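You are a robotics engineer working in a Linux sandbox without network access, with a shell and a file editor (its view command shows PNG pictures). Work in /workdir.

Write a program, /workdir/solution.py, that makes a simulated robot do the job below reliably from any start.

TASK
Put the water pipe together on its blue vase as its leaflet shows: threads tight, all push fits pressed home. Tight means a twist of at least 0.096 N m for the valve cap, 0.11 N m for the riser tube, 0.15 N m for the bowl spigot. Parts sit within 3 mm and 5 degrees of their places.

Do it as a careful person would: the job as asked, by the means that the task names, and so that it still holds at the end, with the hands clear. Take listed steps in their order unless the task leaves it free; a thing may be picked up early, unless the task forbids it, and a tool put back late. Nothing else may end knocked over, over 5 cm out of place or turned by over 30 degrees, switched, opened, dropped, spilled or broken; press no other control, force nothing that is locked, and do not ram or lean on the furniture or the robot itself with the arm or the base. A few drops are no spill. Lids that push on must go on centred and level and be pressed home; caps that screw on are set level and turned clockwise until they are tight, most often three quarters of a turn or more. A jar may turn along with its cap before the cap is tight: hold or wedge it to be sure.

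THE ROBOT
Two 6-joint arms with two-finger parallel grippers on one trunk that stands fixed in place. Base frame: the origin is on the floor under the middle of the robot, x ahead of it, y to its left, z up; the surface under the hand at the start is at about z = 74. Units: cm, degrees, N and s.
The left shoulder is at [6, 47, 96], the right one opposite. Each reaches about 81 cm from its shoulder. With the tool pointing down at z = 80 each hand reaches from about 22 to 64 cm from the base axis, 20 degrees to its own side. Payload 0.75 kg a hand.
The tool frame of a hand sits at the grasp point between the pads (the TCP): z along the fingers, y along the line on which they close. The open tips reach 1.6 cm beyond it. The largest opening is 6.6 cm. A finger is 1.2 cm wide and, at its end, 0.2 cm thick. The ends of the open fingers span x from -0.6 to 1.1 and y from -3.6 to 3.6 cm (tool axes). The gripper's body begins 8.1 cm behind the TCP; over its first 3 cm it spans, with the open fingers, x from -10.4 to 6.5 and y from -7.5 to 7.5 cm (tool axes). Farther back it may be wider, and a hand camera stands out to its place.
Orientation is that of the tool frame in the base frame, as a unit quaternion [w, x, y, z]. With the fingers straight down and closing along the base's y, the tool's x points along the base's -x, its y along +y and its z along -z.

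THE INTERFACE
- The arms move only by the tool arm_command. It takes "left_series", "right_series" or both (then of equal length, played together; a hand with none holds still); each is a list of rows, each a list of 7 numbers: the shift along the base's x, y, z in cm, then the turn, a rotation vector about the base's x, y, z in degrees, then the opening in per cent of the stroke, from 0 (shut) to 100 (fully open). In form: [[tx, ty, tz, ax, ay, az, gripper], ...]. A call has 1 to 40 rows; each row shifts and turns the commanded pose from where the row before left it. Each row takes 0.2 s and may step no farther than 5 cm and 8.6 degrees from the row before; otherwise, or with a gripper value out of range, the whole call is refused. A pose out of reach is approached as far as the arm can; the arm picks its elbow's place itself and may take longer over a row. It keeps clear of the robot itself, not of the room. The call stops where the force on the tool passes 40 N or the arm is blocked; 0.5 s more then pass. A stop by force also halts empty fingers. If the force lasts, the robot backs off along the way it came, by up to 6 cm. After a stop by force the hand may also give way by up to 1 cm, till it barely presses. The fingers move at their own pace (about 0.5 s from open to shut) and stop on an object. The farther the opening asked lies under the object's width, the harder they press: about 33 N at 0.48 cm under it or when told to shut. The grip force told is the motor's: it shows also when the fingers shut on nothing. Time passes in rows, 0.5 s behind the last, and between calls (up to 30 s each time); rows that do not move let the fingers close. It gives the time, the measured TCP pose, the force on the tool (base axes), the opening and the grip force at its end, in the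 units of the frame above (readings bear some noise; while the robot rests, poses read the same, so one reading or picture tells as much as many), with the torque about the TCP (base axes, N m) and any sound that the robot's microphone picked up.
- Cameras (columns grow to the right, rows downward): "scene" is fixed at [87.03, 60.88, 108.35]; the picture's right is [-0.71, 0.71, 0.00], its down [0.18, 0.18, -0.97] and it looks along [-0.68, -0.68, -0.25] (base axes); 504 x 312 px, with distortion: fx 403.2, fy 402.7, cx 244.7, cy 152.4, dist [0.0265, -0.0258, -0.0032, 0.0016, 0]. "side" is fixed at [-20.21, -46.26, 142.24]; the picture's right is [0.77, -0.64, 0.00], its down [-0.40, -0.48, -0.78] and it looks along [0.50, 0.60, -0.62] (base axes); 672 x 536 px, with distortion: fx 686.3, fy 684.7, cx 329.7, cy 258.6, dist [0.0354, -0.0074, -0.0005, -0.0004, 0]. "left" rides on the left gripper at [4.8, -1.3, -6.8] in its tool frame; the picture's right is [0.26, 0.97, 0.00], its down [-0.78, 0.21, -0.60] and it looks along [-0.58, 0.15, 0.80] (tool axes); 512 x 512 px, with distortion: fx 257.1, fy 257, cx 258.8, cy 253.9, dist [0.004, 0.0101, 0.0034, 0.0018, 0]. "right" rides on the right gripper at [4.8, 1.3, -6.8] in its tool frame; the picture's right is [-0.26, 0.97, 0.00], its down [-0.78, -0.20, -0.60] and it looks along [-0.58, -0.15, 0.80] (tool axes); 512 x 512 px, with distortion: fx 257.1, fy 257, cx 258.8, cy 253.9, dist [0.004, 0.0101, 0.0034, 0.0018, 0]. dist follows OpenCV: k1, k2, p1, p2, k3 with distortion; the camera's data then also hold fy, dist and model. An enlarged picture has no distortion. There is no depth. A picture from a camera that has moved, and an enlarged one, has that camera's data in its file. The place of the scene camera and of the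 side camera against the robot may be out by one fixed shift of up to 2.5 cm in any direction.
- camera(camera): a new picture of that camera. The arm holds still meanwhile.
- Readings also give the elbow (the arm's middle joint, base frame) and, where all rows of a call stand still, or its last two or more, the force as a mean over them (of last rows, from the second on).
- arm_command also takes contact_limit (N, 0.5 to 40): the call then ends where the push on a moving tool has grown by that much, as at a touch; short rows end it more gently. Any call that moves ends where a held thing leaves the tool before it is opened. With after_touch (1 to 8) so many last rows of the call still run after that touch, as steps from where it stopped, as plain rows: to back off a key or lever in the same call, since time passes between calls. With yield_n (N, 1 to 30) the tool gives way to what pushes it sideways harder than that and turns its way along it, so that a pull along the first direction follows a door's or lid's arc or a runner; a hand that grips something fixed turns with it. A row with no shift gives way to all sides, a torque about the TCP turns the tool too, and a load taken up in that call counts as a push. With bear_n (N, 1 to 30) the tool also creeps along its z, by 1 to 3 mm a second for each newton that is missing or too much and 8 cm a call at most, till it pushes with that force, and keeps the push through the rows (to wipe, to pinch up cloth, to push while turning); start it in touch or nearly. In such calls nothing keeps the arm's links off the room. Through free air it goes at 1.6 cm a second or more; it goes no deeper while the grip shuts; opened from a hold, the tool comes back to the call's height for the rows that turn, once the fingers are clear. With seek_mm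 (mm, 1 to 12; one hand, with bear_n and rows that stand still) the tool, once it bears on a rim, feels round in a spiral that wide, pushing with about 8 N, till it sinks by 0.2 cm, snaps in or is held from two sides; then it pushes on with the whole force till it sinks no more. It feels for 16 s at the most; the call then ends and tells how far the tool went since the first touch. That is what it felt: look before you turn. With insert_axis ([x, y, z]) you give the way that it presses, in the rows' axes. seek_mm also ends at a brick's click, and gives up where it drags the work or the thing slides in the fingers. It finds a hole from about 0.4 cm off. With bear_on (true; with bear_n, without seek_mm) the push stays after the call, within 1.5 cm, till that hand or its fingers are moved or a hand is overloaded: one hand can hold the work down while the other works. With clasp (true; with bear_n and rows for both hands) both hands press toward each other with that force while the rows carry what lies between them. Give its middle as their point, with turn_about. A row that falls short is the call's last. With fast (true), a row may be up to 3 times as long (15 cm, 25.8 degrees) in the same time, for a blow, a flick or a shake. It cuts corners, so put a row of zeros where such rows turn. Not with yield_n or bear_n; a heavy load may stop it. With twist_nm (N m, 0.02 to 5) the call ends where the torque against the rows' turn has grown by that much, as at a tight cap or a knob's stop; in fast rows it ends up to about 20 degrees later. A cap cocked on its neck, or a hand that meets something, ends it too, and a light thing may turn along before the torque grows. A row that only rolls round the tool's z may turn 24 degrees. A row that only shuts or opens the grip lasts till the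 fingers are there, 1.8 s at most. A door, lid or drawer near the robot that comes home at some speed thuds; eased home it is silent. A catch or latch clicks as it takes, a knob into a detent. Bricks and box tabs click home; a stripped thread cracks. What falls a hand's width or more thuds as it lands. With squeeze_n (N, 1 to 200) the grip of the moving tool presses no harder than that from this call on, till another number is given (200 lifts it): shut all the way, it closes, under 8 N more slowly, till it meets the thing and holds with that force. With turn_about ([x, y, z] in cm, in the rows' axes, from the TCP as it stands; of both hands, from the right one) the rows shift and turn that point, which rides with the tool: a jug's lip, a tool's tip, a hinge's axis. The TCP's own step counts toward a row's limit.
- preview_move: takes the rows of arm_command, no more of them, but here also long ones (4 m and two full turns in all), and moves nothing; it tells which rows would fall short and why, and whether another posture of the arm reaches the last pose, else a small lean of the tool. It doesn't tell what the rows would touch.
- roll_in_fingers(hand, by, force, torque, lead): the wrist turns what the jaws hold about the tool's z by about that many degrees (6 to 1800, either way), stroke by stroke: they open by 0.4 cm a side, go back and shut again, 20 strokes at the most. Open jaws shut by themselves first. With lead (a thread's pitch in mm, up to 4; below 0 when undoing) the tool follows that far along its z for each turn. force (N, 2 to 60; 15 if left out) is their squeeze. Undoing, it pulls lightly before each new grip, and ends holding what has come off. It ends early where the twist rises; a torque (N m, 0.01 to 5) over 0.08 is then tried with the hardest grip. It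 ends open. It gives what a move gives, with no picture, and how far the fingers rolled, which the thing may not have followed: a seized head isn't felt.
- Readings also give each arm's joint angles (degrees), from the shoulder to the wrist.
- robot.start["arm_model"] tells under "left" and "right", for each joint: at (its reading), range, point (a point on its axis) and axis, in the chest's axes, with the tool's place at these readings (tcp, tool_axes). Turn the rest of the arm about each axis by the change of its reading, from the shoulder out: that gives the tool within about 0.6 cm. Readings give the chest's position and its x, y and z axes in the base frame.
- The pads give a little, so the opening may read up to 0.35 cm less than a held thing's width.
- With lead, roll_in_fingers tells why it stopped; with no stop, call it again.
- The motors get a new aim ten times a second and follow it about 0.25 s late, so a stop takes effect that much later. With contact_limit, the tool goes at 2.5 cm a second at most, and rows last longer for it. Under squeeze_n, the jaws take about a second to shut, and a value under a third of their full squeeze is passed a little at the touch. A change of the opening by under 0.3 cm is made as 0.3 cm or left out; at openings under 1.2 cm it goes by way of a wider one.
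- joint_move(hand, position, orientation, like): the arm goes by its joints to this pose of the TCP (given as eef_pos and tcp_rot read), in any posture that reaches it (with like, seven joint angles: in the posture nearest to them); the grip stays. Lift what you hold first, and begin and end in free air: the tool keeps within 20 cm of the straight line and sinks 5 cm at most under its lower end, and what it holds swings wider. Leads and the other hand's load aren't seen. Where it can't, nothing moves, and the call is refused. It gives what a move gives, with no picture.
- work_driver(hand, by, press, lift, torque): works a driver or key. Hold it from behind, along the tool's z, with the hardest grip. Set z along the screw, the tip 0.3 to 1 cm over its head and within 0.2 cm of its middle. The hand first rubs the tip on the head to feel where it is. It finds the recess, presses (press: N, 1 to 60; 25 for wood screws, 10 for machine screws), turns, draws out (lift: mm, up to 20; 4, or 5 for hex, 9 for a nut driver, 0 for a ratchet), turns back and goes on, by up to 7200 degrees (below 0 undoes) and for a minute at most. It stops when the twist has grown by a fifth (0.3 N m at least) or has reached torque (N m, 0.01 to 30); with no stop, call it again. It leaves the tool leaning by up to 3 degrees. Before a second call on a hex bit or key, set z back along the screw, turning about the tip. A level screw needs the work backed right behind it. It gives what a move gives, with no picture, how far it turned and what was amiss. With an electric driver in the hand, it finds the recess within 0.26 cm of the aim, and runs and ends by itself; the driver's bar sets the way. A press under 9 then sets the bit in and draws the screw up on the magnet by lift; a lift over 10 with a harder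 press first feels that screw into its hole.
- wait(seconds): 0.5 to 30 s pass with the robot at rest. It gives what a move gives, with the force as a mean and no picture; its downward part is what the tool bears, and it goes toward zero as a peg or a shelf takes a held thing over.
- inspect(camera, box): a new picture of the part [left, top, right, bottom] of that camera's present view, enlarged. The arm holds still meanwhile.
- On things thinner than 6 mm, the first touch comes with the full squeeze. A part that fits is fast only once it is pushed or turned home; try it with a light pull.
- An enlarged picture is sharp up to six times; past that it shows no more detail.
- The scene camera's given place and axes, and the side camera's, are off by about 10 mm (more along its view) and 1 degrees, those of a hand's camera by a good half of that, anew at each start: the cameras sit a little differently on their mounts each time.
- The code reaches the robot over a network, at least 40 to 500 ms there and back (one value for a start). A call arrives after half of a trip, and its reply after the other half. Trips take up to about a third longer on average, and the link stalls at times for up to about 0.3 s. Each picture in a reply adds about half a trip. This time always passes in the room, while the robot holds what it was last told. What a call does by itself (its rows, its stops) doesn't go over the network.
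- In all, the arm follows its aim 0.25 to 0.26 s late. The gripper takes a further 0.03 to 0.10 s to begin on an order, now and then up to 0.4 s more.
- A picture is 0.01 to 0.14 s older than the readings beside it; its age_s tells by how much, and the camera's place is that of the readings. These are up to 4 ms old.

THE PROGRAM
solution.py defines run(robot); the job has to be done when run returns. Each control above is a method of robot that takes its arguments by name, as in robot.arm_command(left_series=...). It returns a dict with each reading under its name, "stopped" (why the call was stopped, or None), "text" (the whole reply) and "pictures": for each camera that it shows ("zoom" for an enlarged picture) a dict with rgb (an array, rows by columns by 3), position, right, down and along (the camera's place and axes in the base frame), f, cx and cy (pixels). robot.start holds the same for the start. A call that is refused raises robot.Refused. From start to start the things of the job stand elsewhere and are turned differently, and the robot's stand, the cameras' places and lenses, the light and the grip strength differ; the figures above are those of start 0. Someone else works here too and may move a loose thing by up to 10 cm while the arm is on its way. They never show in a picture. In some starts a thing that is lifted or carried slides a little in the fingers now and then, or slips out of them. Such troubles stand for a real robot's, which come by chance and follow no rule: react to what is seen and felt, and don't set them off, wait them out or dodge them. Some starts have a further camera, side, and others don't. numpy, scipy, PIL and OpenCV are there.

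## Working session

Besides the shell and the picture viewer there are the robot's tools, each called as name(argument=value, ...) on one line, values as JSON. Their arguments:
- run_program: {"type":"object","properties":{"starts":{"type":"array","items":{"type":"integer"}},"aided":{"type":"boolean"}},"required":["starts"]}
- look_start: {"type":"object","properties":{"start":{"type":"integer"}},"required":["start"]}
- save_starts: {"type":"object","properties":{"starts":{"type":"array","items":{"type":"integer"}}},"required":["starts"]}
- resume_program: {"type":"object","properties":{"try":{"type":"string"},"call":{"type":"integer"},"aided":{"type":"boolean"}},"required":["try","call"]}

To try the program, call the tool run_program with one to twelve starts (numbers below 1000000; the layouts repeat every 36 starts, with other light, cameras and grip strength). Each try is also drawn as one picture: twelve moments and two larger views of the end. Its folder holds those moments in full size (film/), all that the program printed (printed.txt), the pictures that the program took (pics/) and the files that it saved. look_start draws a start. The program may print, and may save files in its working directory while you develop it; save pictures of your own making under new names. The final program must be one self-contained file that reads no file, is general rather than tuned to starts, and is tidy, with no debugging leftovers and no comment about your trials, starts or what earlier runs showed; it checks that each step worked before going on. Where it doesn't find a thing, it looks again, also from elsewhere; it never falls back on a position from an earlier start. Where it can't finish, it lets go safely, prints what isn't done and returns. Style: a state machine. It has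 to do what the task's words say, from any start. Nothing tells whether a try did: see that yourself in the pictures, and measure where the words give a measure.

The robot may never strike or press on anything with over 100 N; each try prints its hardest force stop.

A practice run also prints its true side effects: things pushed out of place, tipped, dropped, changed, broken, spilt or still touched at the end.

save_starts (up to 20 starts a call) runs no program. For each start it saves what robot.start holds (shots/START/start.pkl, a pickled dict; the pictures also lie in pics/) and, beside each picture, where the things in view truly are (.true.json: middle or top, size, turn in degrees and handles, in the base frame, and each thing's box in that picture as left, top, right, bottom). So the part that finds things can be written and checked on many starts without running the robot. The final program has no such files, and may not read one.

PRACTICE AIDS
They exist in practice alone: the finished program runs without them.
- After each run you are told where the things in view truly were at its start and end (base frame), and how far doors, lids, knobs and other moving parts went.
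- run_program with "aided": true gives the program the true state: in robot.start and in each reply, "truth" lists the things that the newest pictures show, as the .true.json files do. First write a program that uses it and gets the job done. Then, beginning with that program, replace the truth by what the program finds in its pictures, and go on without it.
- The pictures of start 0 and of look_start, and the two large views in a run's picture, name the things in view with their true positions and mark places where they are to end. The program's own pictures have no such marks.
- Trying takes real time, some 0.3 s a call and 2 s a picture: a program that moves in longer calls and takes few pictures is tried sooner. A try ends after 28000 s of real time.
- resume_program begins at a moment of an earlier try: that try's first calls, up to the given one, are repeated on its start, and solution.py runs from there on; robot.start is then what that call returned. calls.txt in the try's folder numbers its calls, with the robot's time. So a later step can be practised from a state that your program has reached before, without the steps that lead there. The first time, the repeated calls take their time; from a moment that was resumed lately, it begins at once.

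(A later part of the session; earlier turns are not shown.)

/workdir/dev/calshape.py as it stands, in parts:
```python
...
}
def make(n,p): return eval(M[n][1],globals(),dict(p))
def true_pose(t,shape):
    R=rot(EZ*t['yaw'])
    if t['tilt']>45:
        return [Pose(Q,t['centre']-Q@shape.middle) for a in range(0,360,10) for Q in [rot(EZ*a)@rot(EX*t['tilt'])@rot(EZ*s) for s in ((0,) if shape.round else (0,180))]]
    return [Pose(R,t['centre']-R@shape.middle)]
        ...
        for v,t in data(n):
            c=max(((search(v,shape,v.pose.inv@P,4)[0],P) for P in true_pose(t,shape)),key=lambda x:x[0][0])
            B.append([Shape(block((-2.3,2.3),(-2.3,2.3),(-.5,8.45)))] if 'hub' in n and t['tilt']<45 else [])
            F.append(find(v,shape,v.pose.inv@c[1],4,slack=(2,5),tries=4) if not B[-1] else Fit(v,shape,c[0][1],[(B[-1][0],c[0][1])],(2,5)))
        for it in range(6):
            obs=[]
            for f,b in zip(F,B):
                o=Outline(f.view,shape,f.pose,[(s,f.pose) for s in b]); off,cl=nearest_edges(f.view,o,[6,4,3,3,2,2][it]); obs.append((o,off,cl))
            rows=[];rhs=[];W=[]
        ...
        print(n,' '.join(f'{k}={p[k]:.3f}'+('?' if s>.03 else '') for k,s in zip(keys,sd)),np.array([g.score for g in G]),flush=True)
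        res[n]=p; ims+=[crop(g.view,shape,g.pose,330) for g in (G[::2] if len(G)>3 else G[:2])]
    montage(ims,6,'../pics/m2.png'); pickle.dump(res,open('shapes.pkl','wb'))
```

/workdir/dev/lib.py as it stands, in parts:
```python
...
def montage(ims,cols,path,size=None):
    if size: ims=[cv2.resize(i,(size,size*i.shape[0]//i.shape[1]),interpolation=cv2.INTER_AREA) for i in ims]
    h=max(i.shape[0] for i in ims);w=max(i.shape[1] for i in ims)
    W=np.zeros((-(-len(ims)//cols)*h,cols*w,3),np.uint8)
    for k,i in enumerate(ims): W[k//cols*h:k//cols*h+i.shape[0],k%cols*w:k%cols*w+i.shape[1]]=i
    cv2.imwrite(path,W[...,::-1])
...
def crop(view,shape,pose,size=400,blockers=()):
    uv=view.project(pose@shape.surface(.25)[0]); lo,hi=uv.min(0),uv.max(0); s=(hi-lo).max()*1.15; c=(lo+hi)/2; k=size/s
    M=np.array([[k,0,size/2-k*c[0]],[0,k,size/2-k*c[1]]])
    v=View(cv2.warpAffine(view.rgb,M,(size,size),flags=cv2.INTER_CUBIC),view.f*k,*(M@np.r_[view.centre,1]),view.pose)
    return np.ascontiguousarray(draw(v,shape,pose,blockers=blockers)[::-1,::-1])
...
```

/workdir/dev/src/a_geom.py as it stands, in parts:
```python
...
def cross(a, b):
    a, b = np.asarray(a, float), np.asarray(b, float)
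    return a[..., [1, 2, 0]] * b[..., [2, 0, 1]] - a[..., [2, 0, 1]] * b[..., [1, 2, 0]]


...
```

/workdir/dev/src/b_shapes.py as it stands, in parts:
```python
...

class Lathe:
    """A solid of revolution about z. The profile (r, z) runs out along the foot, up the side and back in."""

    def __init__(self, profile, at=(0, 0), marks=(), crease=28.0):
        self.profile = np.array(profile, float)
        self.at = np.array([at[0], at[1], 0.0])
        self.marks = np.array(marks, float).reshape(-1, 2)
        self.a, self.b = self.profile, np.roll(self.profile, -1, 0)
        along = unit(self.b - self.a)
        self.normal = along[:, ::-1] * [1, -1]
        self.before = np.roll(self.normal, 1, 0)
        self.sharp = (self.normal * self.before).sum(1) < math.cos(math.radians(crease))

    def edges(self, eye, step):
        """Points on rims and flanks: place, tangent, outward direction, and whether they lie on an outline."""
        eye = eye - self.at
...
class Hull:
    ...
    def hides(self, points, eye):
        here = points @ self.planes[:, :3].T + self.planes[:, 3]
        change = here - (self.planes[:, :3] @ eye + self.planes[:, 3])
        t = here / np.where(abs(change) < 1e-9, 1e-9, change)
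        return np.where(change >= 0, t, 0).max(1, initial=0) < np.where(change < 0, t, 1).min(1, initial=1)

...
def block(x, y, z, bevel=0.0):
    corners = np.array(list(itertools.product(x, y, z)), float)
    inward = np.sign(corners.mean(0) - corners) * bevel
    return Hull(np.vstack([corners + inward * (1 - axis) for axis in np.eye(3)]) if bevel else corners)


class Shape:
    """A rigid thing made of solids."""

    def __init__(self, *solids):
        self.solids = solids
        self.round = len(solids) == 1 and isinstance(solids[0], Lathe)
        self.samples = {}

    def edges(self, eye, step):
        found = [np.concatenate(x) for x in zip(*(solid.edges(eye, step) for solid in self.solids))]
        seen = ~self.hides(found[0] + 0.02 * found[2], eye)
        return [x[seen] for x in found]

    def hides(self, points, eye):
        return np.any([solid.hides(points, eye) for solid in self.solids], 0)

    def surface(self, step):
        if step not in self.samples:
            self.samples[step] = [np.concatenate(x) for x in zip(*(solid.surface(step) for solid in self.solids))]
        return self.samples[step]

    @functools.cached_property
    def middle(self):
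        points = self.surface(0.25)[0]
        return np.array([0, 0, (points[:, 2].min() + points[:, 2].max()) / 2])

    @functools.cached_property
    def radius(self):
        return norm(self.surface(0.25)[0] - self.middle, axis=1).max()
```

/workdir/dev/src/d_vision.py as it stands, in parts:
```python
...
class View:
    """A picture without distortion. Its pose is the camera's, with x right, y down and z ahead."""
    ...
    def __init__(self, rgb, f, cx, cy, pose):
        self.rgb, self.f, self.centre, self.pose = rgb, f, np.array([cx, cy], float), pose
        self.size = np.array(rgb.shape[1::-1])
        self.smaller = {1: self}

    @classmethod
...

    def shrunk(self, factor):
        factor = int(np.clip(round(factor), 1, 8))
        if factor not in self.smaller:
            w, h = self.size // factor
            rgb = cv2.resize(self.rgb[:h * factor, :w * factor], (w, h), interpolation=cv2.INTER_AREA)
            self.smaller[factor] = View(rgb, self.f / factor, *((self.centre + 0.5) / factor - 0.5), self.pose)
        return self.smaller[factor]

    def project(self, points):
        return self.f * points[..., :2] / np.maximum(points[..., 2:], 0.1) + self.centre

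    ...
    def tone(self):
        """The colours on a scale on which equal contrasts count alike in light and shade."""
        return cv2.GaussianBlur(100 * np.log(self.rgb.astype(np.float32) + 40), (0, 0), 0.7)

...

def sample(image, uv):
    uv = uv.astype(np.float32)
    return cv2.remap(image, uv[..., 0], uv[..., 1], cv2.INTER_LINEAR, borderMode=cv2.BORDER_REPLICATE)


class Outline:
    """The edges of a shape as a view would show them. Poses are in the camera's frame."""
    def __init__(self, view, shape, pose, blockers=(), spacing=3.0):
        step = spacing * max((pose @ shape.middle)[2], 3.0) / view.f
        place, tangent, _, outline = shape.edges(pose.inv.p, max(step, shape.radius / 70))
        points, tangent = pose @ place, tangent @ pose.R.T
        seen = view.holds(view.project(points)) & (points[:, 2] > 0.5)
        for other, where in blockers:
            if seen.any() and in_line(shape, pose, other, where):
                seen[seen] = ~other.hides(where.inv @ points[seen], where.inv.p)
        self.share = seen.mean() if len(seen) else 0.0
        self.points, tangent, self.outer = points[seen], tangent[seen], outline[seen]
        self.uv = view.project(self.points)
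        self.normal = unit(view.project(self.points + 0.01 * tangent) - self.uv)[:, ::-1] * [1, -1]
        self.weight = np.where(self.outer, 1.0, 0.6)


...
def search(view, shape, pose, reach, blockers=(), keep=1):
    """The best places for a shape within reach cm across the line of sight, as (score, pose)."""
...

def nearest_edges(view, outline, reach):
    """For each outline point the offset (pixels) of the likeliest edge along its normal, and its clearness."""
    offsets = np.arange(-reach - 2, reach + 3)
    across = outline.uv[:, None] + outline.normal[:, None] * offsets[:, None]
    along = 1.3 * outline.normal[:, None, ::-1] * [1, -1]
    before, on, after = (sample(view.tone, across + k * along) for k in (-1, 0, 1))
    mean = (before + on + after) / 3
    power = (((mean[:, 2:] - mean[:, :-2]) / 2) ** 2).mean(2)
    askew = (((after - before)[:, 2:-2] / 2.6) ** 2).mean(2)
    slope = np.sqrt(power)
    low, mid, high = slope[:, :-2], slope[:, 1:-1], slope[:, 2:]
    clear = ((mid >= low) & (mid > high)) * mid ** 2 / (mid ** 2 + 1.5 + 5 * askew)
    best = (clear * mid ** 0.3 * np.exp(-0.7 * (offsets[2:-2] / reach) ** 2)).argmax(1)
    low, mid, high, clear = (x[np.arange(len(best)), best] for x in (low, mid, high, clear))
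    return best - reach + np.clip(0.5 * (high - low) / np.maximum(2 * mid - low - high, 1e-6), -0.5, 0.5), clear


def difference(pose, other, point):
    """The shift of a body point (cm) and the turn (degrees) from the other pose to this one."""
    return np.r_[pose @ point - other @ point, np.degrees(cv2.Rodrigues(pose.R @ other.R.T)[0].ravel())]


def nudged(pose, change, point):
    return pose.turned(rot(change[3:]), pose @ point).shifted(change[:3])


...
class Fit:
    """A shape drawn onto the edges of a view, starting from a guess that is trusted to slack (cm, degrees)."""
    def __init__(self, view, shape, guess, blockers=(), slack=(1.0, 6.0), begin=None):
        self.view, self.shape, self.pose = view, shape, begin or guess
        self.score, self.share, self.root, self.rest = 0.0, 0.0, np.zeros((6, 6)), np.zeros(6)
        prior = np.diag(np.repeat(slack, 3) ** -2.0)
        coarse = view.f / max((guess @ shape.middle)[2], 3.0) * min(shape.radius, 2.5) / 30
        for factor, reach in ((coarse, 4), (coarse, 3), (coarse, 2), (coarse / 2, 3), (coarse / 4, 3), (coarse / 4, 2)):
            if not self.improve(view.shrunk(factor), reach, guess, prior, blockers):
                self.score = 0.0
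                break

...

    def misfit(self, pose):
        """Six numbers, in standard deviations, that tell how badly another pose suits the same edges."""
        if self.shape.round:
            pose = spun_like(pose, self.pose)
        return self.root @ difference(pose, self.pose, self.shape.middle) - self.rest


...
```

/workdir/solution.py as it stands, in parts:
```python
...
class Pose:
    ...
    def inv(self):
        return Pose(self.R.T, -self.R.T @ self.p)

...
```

View /workdir/pics/m2.png

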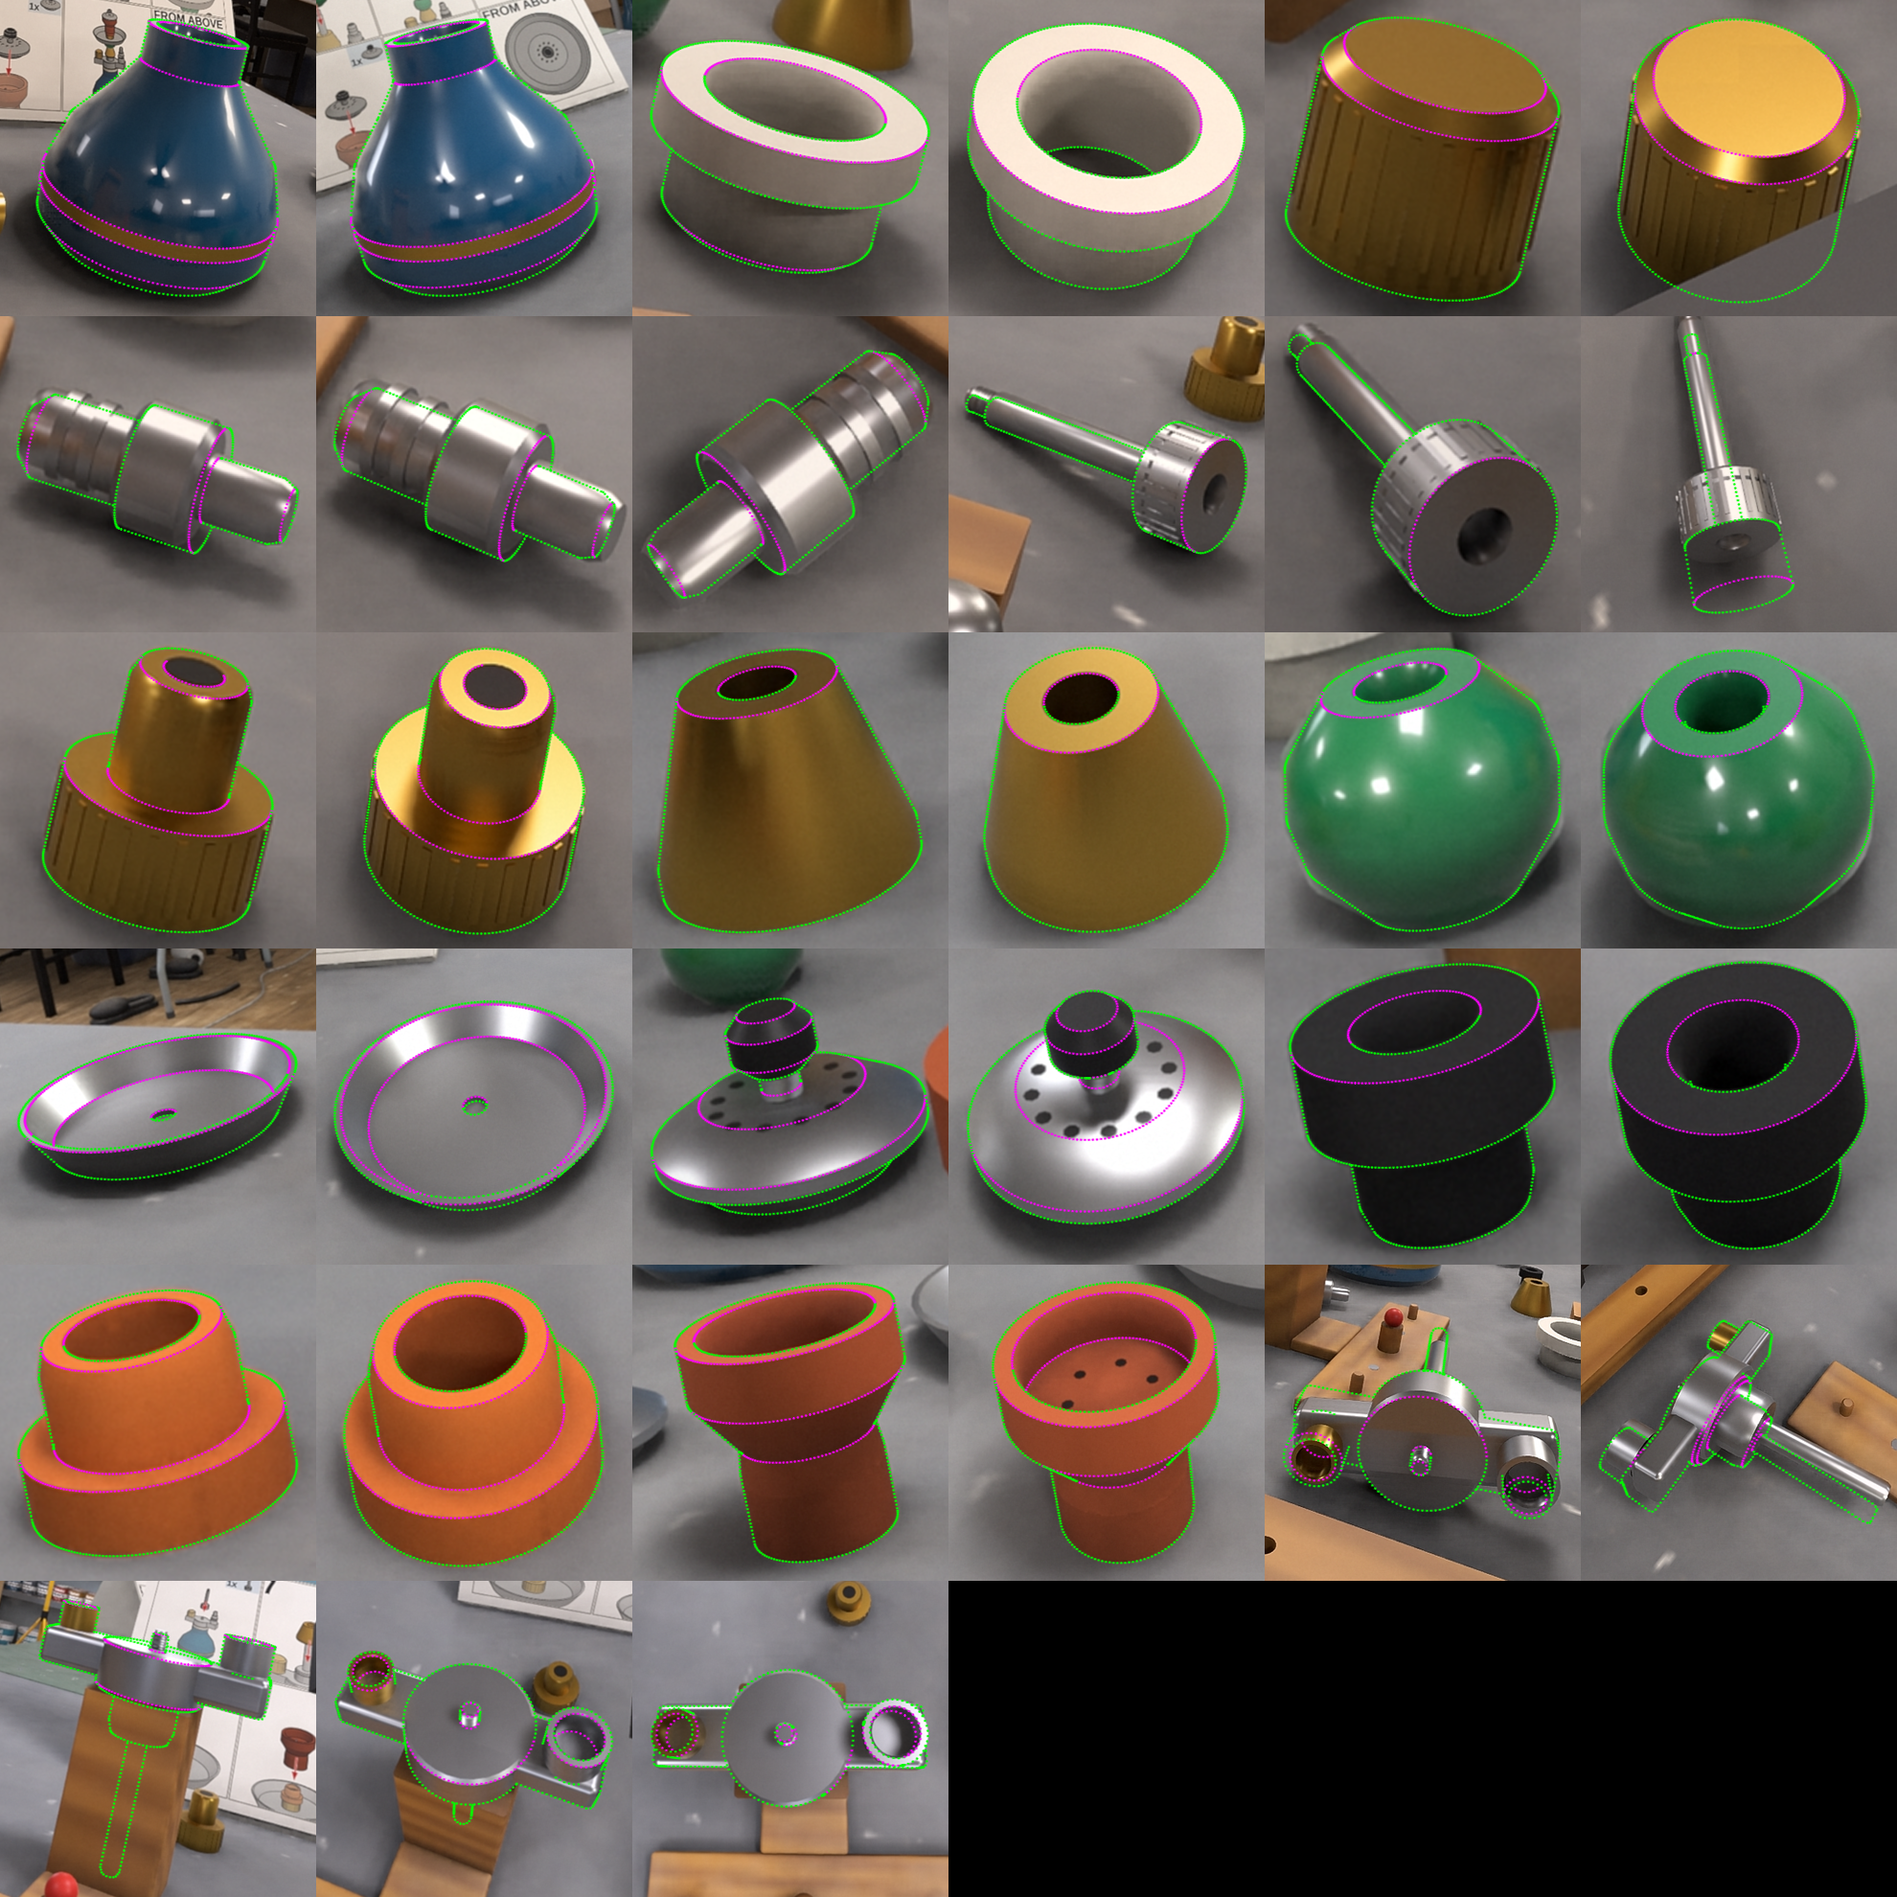

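```bash
cd /workdir/dev; python3 - <<'E'
s=open('src/d_vision.py').read()
a=s.index('    def shrunk(');b=s.index('    def project(')
s=s[:a]+'''    def shrunk(self, factor):
        factor = int(np.clip(round(factor), 1, 8))
        if factor not in self.smaller:
            self.smaller[factor] = View(pooled(self.rgb, factor), self.f / factor,
                                        *((self.centre + 0.5) / factor - 0.5), self.pose)
            self.smaller[factor].source = self, factor
        return self.smaller[factor]

'''+s[b:]
s=s.replace("        self.smaller = {1: self}\n","        self.smaller, self.source = {1: self}, (self, 1)\n")
a=s.index('    @functools.cached_property\n    def response');b=s.index('def sample(')
s=s[:a]+'''    @functools.cached_property
    def grain(self):
        """The picture's noise, as the slope that it causes where the picture is smoothest."""
        slope = (self.tone[:, 2:] - self.tone[:, :-2]) / 2
        rough = cv2.blur(((slope - cv2.blur(slope, (7, 7))) ** 2).mean(2), (15, 15))
        return max(math.sqrt(np.percentile(rough[::5, ::5], 25)), 0.1)

    @functools.cached_property
    def crisp(self):
        """The pixels on crisp edges, which soft shadows and highlights lack: rows, columns, clearness, direction."""
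        gx, gy = (cv2.Sobel(self.tone, cv2.CV_32F, 1 - k, k, scale=0.125) for k in (0, 1))
        sx, sy = (g - cv2.GaussianBlur(g, (0, 0), 2.5) for g in (gx, gy))
        mean = np.full((1, 3), 1 / 3, np.float32)
        xx, xy, yy, own = (cv2.transform(x, mean) for x in (gx * gx, gx * gy, gy * gy, gx * sx + gy * sy))
        slope = np.sqrt(xx + yy) + 1e-6
        own = np.minimum(1.5 * own / slope, slope)
        v, u = np.nonzero((own > 1.8 * self.grain)[1:-1, 1:-1])
        v, u = v + 1, u + 1
        direction = np.arctan2(*(cv2.blur(x, (3, 3))[v, u] for x in (2 * xy, xx - yy))) / 2
        du, dv = np.round(np.cos(direction)).astype(int), np.round(np.sin(direction)).astype(int)
        ridge = (slope[v, u] >= slope[v + dv, u + du]) & (slope[v, u] >= slope[v - dv, u - du])
        v, u = v[ridge], u[ridge]
        return v, u, 1 / (1 + (2.6 * self.grain / own[v, u]) ** 4 + (0.7 / own[v, u]) ** 2), direction[ridge]

    @functools.cached_property
    def response(self):
        """For each edge direction, how clearly each pixel lies on or beside such an edge (0 to 1)."""
        source, factor = self.source
        v, u, clear, direction = source.crisp
        maps = []
        for k in range(self.BINS):
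            full = np.zeros(source.size[::-1], np.float32)
            full[v, u] = clear * np.maximum(np.cos(2 * direction - 2 * math.pi * k / self.BINS), 0) ** 4
            maps.append(np.tanh(3.5 * factor * cv2.GaussianBlur(pooled(full, factor), (0, 0), 1.0)))
        return np.stack(maps)


def pooled(image, factor):
    h, w = image.shape[0] // factor, image.shape[1] // factor
    return cv2.resize(image[:h * factor, :w * factor], (w, h), interpolation=cv2.INTER_AREA)


'''+s[b:]
a=s.index('def nearest_edges');b=s.index('def difference')
s=s[:a]+'''def edges_near(view, outline, reach, most=5):
    """For each outline point, the offsets (pixels) of the clearest edges along its normal, and their clearness."""
    steps = np.arange(-reach - 4, reach + 5)
    across = outline.uv[:, None] + outline.normal[:, None] * steps[:, None]
    along = outline.normal[:, None, ::-1] * [1, -1]
    lines = [sample(view.tone, across + k * along) for k in outline.breadth * np.array([-1, -0.5, 0, 0.5, 1])]
    mean = sum(lines) / 5
    rise = (mean[:, 2:] - mean[:, :-2]) / 2
    slope = np.sqrt((rise ** 2).mean(2))
    low, mid, high = slope[:, 2:-4], slope[:, 3:-3] + 1e-6, slope[:, 4:-2]
    own = np.clip(mid - (rise[:, 3:-3] * (rise[:, :-6] + rise[:, 6:])).mean(2) / (2 * mid), 1e-3, mid + 1e-3)
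    askew = (((lines[4] - lines[0])[:, 4:-4] / (2 * outline.breadth)) ** 2).mean(2)
    clear = ((mid >= low) & (mid > high)) / (1 + (2.0 * view.grain / own) ** 4 + 0.35 / own + 8 * askew / mid ** 2)
    offset = steps[4:-4] + np.clip(0.5 * (high - low) / np.maximum(2 * mid - low - high, 1e-6), -0.5, 0.5)
    best = np.argsort(-clear * np.exp(-0.3 * (offset / reach) ** 2), 1)[:, :most]
    return np.take_along_axis(offset, best, 1), np.take_along_axis(clear, best, 1)


'''+s[b:]
s=s.replace("        self.weight = np.where(self.outer, 1.0, 0.6)\n","        self.weight = np.where(self.outer, 1.0, 0.7)\n        self.breadth = min(2.5, 0.25 * spacing / step)\n")
a=s.index('        coarse = view.f / max((guess');b=s.index('    def misfit')
s=s[:a]+'''        size = view.f / max((guess @ shape.middle)[2], 3.0) * min(shape.radius, 2.5)
        self.fine = max(1.0, size / 110)
        for width in (size / 18, size / 40, size / 80, 0):
            if not self.improve(max(width, self.fine), guess, prior, blockers):
                self.score = 0.0
                break

    def improve(self, width, guess, prior, blockers):
        outline = self.outline = Outline(self.view, self.shape, self.pose, blockers, max(3.0, 1.5 * width))
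        if len(outline.uv) < 8:
            return False
        offset, clear = edges_near(self.view, outline, int(2.5 * width) + 1)
        X, n = outline.points, outline.normal
        pull = np.c_[n, -(n * X[:, :2]).sum(1) / X[:, 2]] * self.view.f / X[:, 2:]
        J = np.c_[pull, np.radians(cross(X - self.pose @ self.shape.middle, pull))]
        strayed = difference(self.pose, guess, self.shape.middle)
        change = np.zeros(6)
        for scale in np.linspace(width, max(0.6 * width, self.fine), 6):
            votes = clear * np.exp(-0.5 * (((J @ change)[:, None] - offset) / scale) ** 2) + 1e-9
            aim = (votes ** 2 * offset).sum(1) / (votes ** 2).sum(1)
            weight = outline.weight * votes.max(1) * min(1.0, 40.0 / len(X)) / (0.7 * scale) ** 2
            H, g = J.T @ (J * weight[:, None]), J.T @ (weight * aim)
            change = np.linalg.solve(H + prior, g - prior @ strayed)
        self.pose = nudged(self.pose, change, self.shape.middle)
        self.agreement = votes.max(1)
        self.score = float((self.agreement * outline.weight).sum() / (outline.weight.sum() + 2.0))
        self.share = outline.share
        self.root = np.linalg.cholesky(H + 1e-6 * np.eye(6)).T
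        self.rest = np.linalg.solve(self.root.T, g - H @ change)
        return True

'''+s[b:]
open('src/d_vision.py','w').write(s)

s=open('src/b_shapes.py').read()
s=s.replace('''    """A solid of revolution about z. The profile (r, z) runs out along the foot, up the side and back in."""

    def __init__(self, profile, at=(0, 0), marks=(), crease=28.0):
        self.profile = np.array(profile, float)''','''    """A solid of revolution about z. The profile (r, z) runs out along the foot, up the side and back in.

    A corner given as (r, z, SOFT) shows no line of its own; marks are further rings that do show one.
    """

    def __init__(self, profile, at=(0, 0), marks=()):
        self.profile = np.array([corner[:2] for corner in profile], float)''')
s=s.replace("self.sharp = (self.normal * self.before).sum(1) < math.cos(math.radians(crease))","self.sharp = np.array([len(corner) == 2 for corner in profile])")
s=s.replace("class Lathe:",'SOFT = "soft"\n\n\nclass Lathe:')
open('src/b_shapes.py','w').write(s)

s=open('calshape.py').read()
a=s.index('M={');b=s.index('def make')
s=s[:a]+'''S=SOFT
M={
'water pipe vase':(dict(a=4.95,b=5.83,c=.85,d=6.02,e=2.8,f=5.37,g=5.0,h=3.8,i=7.0,n=2.6,j=8.63,k=2.13,m1=2.05,m2=2.68,mr=6.0),
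 "Shape(Lathe([(0,0),(a,0),(b,c,S),(d,e,S),(f,g,S),(h,i,S),(n,j),(n,10.5),(k,10.5),(k-.05,10.2,S),(k-.05,8.0,S),(0,8.0)],marks=[(mr,m1),(mr+.03,m2)]))"),
'large white seal':(dict(a=1.9,c=.25,b=2.05,t=1.62,R=2.58,k=1.74,k2=1.62),"Shape(Lathe([(k2,0),(a,0),(b,c,S),(b,t),(R,t),(R,2.5),(k,2.5),(k2,2.2,S)]))"),
'valve cap':(dict(R=1.3,a=1.1,t=1.8),"Shape(Lathe([(0,0),(R,0),(R,t),(a,2.0),(0,2.0)]))"),
'hose spigot':(dict(a=.38,c=.25,b=.48,t=1.2,R=.94,u=2.35,s=.65,top=.47,y=3.85,e=.1,m1=2.8,m2=2.95,m3=3.3,m4=3.45),"Shape(Lathe([(0,0),(a,0),(b,c,S),(b,t),(R-e,t),(R,t+e),(R,u-e),(R-e,u),(s,u),(s,y,S),(top,4.1),(0,4.1)],marks=[(s+.02,m1),(s+.02,m2),(s+.02,m3),(s+.02,m4)]))"),
'riser tube':(dict(R=1.4,t=1.5,s=.48,u=7.5,w=.36,x=.26,k=.5),"Shape(Lathe([(0,.9),(.4,.9,S),(.4,.2,S),(k,0),(R,0),(R,t),(s,t),(s,u,S),(w,u+.12),(w,8.25,S),(x,8.4),(0,8.4)]))"),
'bowl spigot':(dict(R=1.35,t=1.3,s=.8,u=2.6,a=.7,k=.4),"Shape(Lathe([(0,0),(R,0),(R,t),(s,t),(s,u,S),(a,2.8),(0,2.8)],marks=[(k,2.81)]))"),
'brass collar':(dict(R=1.78,t=.35,a=1.09,k=.53),"Shape(Lathe([(k,0),(R,0),(R,t,S),(a,2.6),(k,2.6)]))"),
'green stem bead':(dict(a=1.12,b=1.8,c=.75,R=1.94,k=.65),"Shape(Lathe([(.54,0),(a,0),(b,c,S),(R,1.5,S),(b,3-c,S),(a,3),(k,3),(.54,2.8,S)]))"),
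'coal dish':(dict(a=5,H=1.6,r=5.75,f=4.8,t=.25,k=.54),"Shape(Lathe([(k,0),(a,0),(6,H),(r,H),(f,t),(k,t)]))"),
'coal lid':(dict(s=2.1,t=.62,R=2.8,u=.92,a=1.7,b=1.6,n=.4,c=1.68,d=2.1,e=.57,K=.9,f=2.4,g=3.0,h=.6),"Shape(Lathe([(0,0),(s,0),(s,t),(R,t),(R,u),(a,b,S),(n,c),(n,d),(e,d),(K,f),(K,g),(h,3.3),(0,3.3)]))"),
'small black seal':(dict(a=.73,b=.81,t=1.0,R=1.15,k=.61),"Shape(Lathe([(.5,0),(a,0),(b,.2,S),(b,t),(R,t),(R,1.8),(k,1.8),(.5,1.5,S)]))"),
'orange bowl seal':(dict(R=1.6,t=.8,b=1.18,u=1.7,a=1.08,k=.82),"Shape(Lathe([(k,0),(R,0),(R,t),(b,t),(b,u,S),(a,2),(k,2)]))"),
'clay pipe head':(dict(a=1.79,t=1.8,b=1.69,u=2.4,R=2.7,w=3.8,k=2.23,f=3.7),"Shape(Lathe([(0,0),(a,0),(a,t,S),(b,u),(R,w),(R,5.2),(k,5.2),(k,f),(0,f)]))"),
'water pipe hub':(dict(s=.55,p0=6.5,pa=1.45,pr=1.6,d0=8.5,d1=10.7,b0=9.05,by=1.15,bx=5.4,vx=4.15,vr=.9,vk=.7,vh=12.0,hx=4.15,hr=1.17,hk=.92,hh=12.1,tr=.37,th=11.5,dc=.2),
 "Shape(Lathe([(0,0),(s-.1,0),(s,.2,S),(s,p0),(pa,p0),(pr,p0+.4,S),(pr,d0),(2.6-dc,d0),(2.6,d0+dc),(2.6,d1),(tr,d1),(tr,th-.1,S),(tr-.08,th),(0,th)]),block((-bx,bx),(-by,by),(b0,d1-.01),.12),Lathe([(0,d1),(vr,d1),(vr,vh),(vk,vh),(vk,d1+.1,S),(0,d1+.1)],at=(-vx,0)),Lathe([(0,d1),(hr,d1),(hr,hh),(hk,hh),(hk,d1+.1,S),(0,d1+.1)],at=(hx,0)))"),
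}
'''+s[b:]
s=s.replace("[Shape(block((-2.3,2.3),(-2.3,2.3),(-.5,8.45)))]","[Shape(block((-2.3,2.3),(-2.3,2.3),(-.5,8.45)))]")
a=s.index("            c=max(((search");b=s.index("        for it in range(6)")
s=s[:a]+'''            B.append([Shape(block((-2.4,2.4),(-2.4,2.4),(-.5,8.45)))] if 'hub' in n and t['tilt']<45 else [])
            Ps=[v.pose.inv@P for P in true_pose(t,shape)]
            c=sorted((search(v,shape,P,4,[(s,P) for s in B[-1]])[0] for P in Ps),key=lambda x:-x[0])[:4]
            rng=np.random.default_rng(0)
            c=sorted((search(v,shape,nudged(P,rng.normal(size=6)*[0,0,.4,3,3,3],shape.middle),2,[(s,P) for s in B[-1]])[0] for _,P in c for k in range(25)),key=lambda x:-x[0])[:5]
            F.append(max((Fit(v,shape,P,[(s,P) for s in B[-1]],(2,5)) for _,P in c),key=lambda f:f.score))
'''+s[b:]
s=s.replace("off,cl=nearest_edges(f.view,o,[6,4,3,3,2,2][it]); obs","w=[3,2,2,1.5,1.2,1][it]; off,cl=edges_near(f.view,o,7); j=(cl*np.exp(-.5*(off/w)**2)).argmax(1); off,cl=off[np.arange(len(j)),j],cl[np.arange(len(j)),j]; obs")
s=s.replace("ims+=[crop(g.view,shape,g.pose,330) for g in (G[::2] if len(G)>3 else G[:2])]","ims+=[crop(g.view,shape,g.pose,380) for g in (G[::2]+G[-1:] if len(G)>4 else [])]").replace("montage(ims,6","montage(ims,5")
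open('calshape.py','w').write(s)
s=open('src/b_shapes.py').read()
s=s.replace("return np.where(change >= 0, t, 0).max(1, initial=0) < np.where(change < 0, t, 1).min(1, initial=1)","return np.where(change > -1e-9, t, 0).max(1, initial=0) < np.where(change <= -1e-9, t, 1).min(1, initial=1)")
open('src/b_shapes.py','w').write(s)
E
time python3 calshape.py
```

```text
water pipe vase a=5.068? b=5.897 c=0.856? d=6.028 e=2.678? f=5.348 g=4.990? h=3.738? i=6.973? n=2.636 j=8.618 k=2.195 m1=1.981 m2=2.623 mr=6.024 [0.63 0.61 0.59 0.59]
large white seal a=2.068 c=0.155? b=2.137 t=1.592 R=2.667 k=1.810 k2=1.700 [0.85 0.89 0.83]
valve cap R=1.286 a=1.095 t=1.791 [0.69 0.61 0.76]
hose spigot a=0.392 c=0.234? b=0.487 t=1.293 R=0.939 u=2.498 s=0.665 top=0.476 y=3.812 e=0.143 m1=2.885 m2=3.088 m3=3.382 m4=3.587 [0.47 0.45 0.52 0.62 0.54 0.49]
riser tube R=1.396 t=1.494 s=0.496 u=7.390? w=0.387 x=0.281? k=0.503 [0.63 0.67 0.68 0.67 0.58 0.56]
bowl spigot R=1.349 t=1.298 s=0.790 u=2.597 a=0.694 k=0.393 [0.72 0.76 0.78]
brass collar R=1.778 t=0.316? a=1.093 k=0.530 [0.86 0.87 0.74]
green stem bead a=1.064 b=1.732 c=0.693 R=1.876 k=0.624 [0.63 0.64 0.69]
coal dish a=4.990 H=1.588 r=5.733 f=4.800 t=0.260 k=0.540 [0.66 0.69 0.82]
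coal lid s=2.000? t=0.650 R=2.826 u=0.960 a=1.749? b=1.612? n=0.409 c=1.543 d=2.089 e=0.568? K=0.892 f=2.392 g=2.985 h=0.604 [0.72 0.78 0.68]
small black seal a=0.761 b=0.816 t=0.990 R=1.154 k=0.616 [0.86 0.83 0.8 ]
orange bowl seal R=1.603 t=0.787 b=1.181 u=1.666? a=1.084 k=0.816 [0.88 0.86 0.78]
clay pipe head a=1.785 t=1.762? b=1.686 u=2.394 R=2.684 w=3.794 k=2.225 f=3.704 [0.87 0.84 0.78]
water pipe hub s=0.508 p0=6.713 pa=1.497 pr=1.695 d0=8.528 d1=10.635 b0=9.054 by=1.205 bx=5.367 vx=4.119 vr=0.887 vk=0.698 vh=11.977 hx=4.111 hr=1.151 hk=0.902 hh=12.171? tr=0.389 th=11.501? dc=0.161 [0.62 0.6  0.57 0.55 0.51 0.6  0.63 0.63 0.62]
real	0m20.950s
user	0m20.299s
sys	0m0.663s
```

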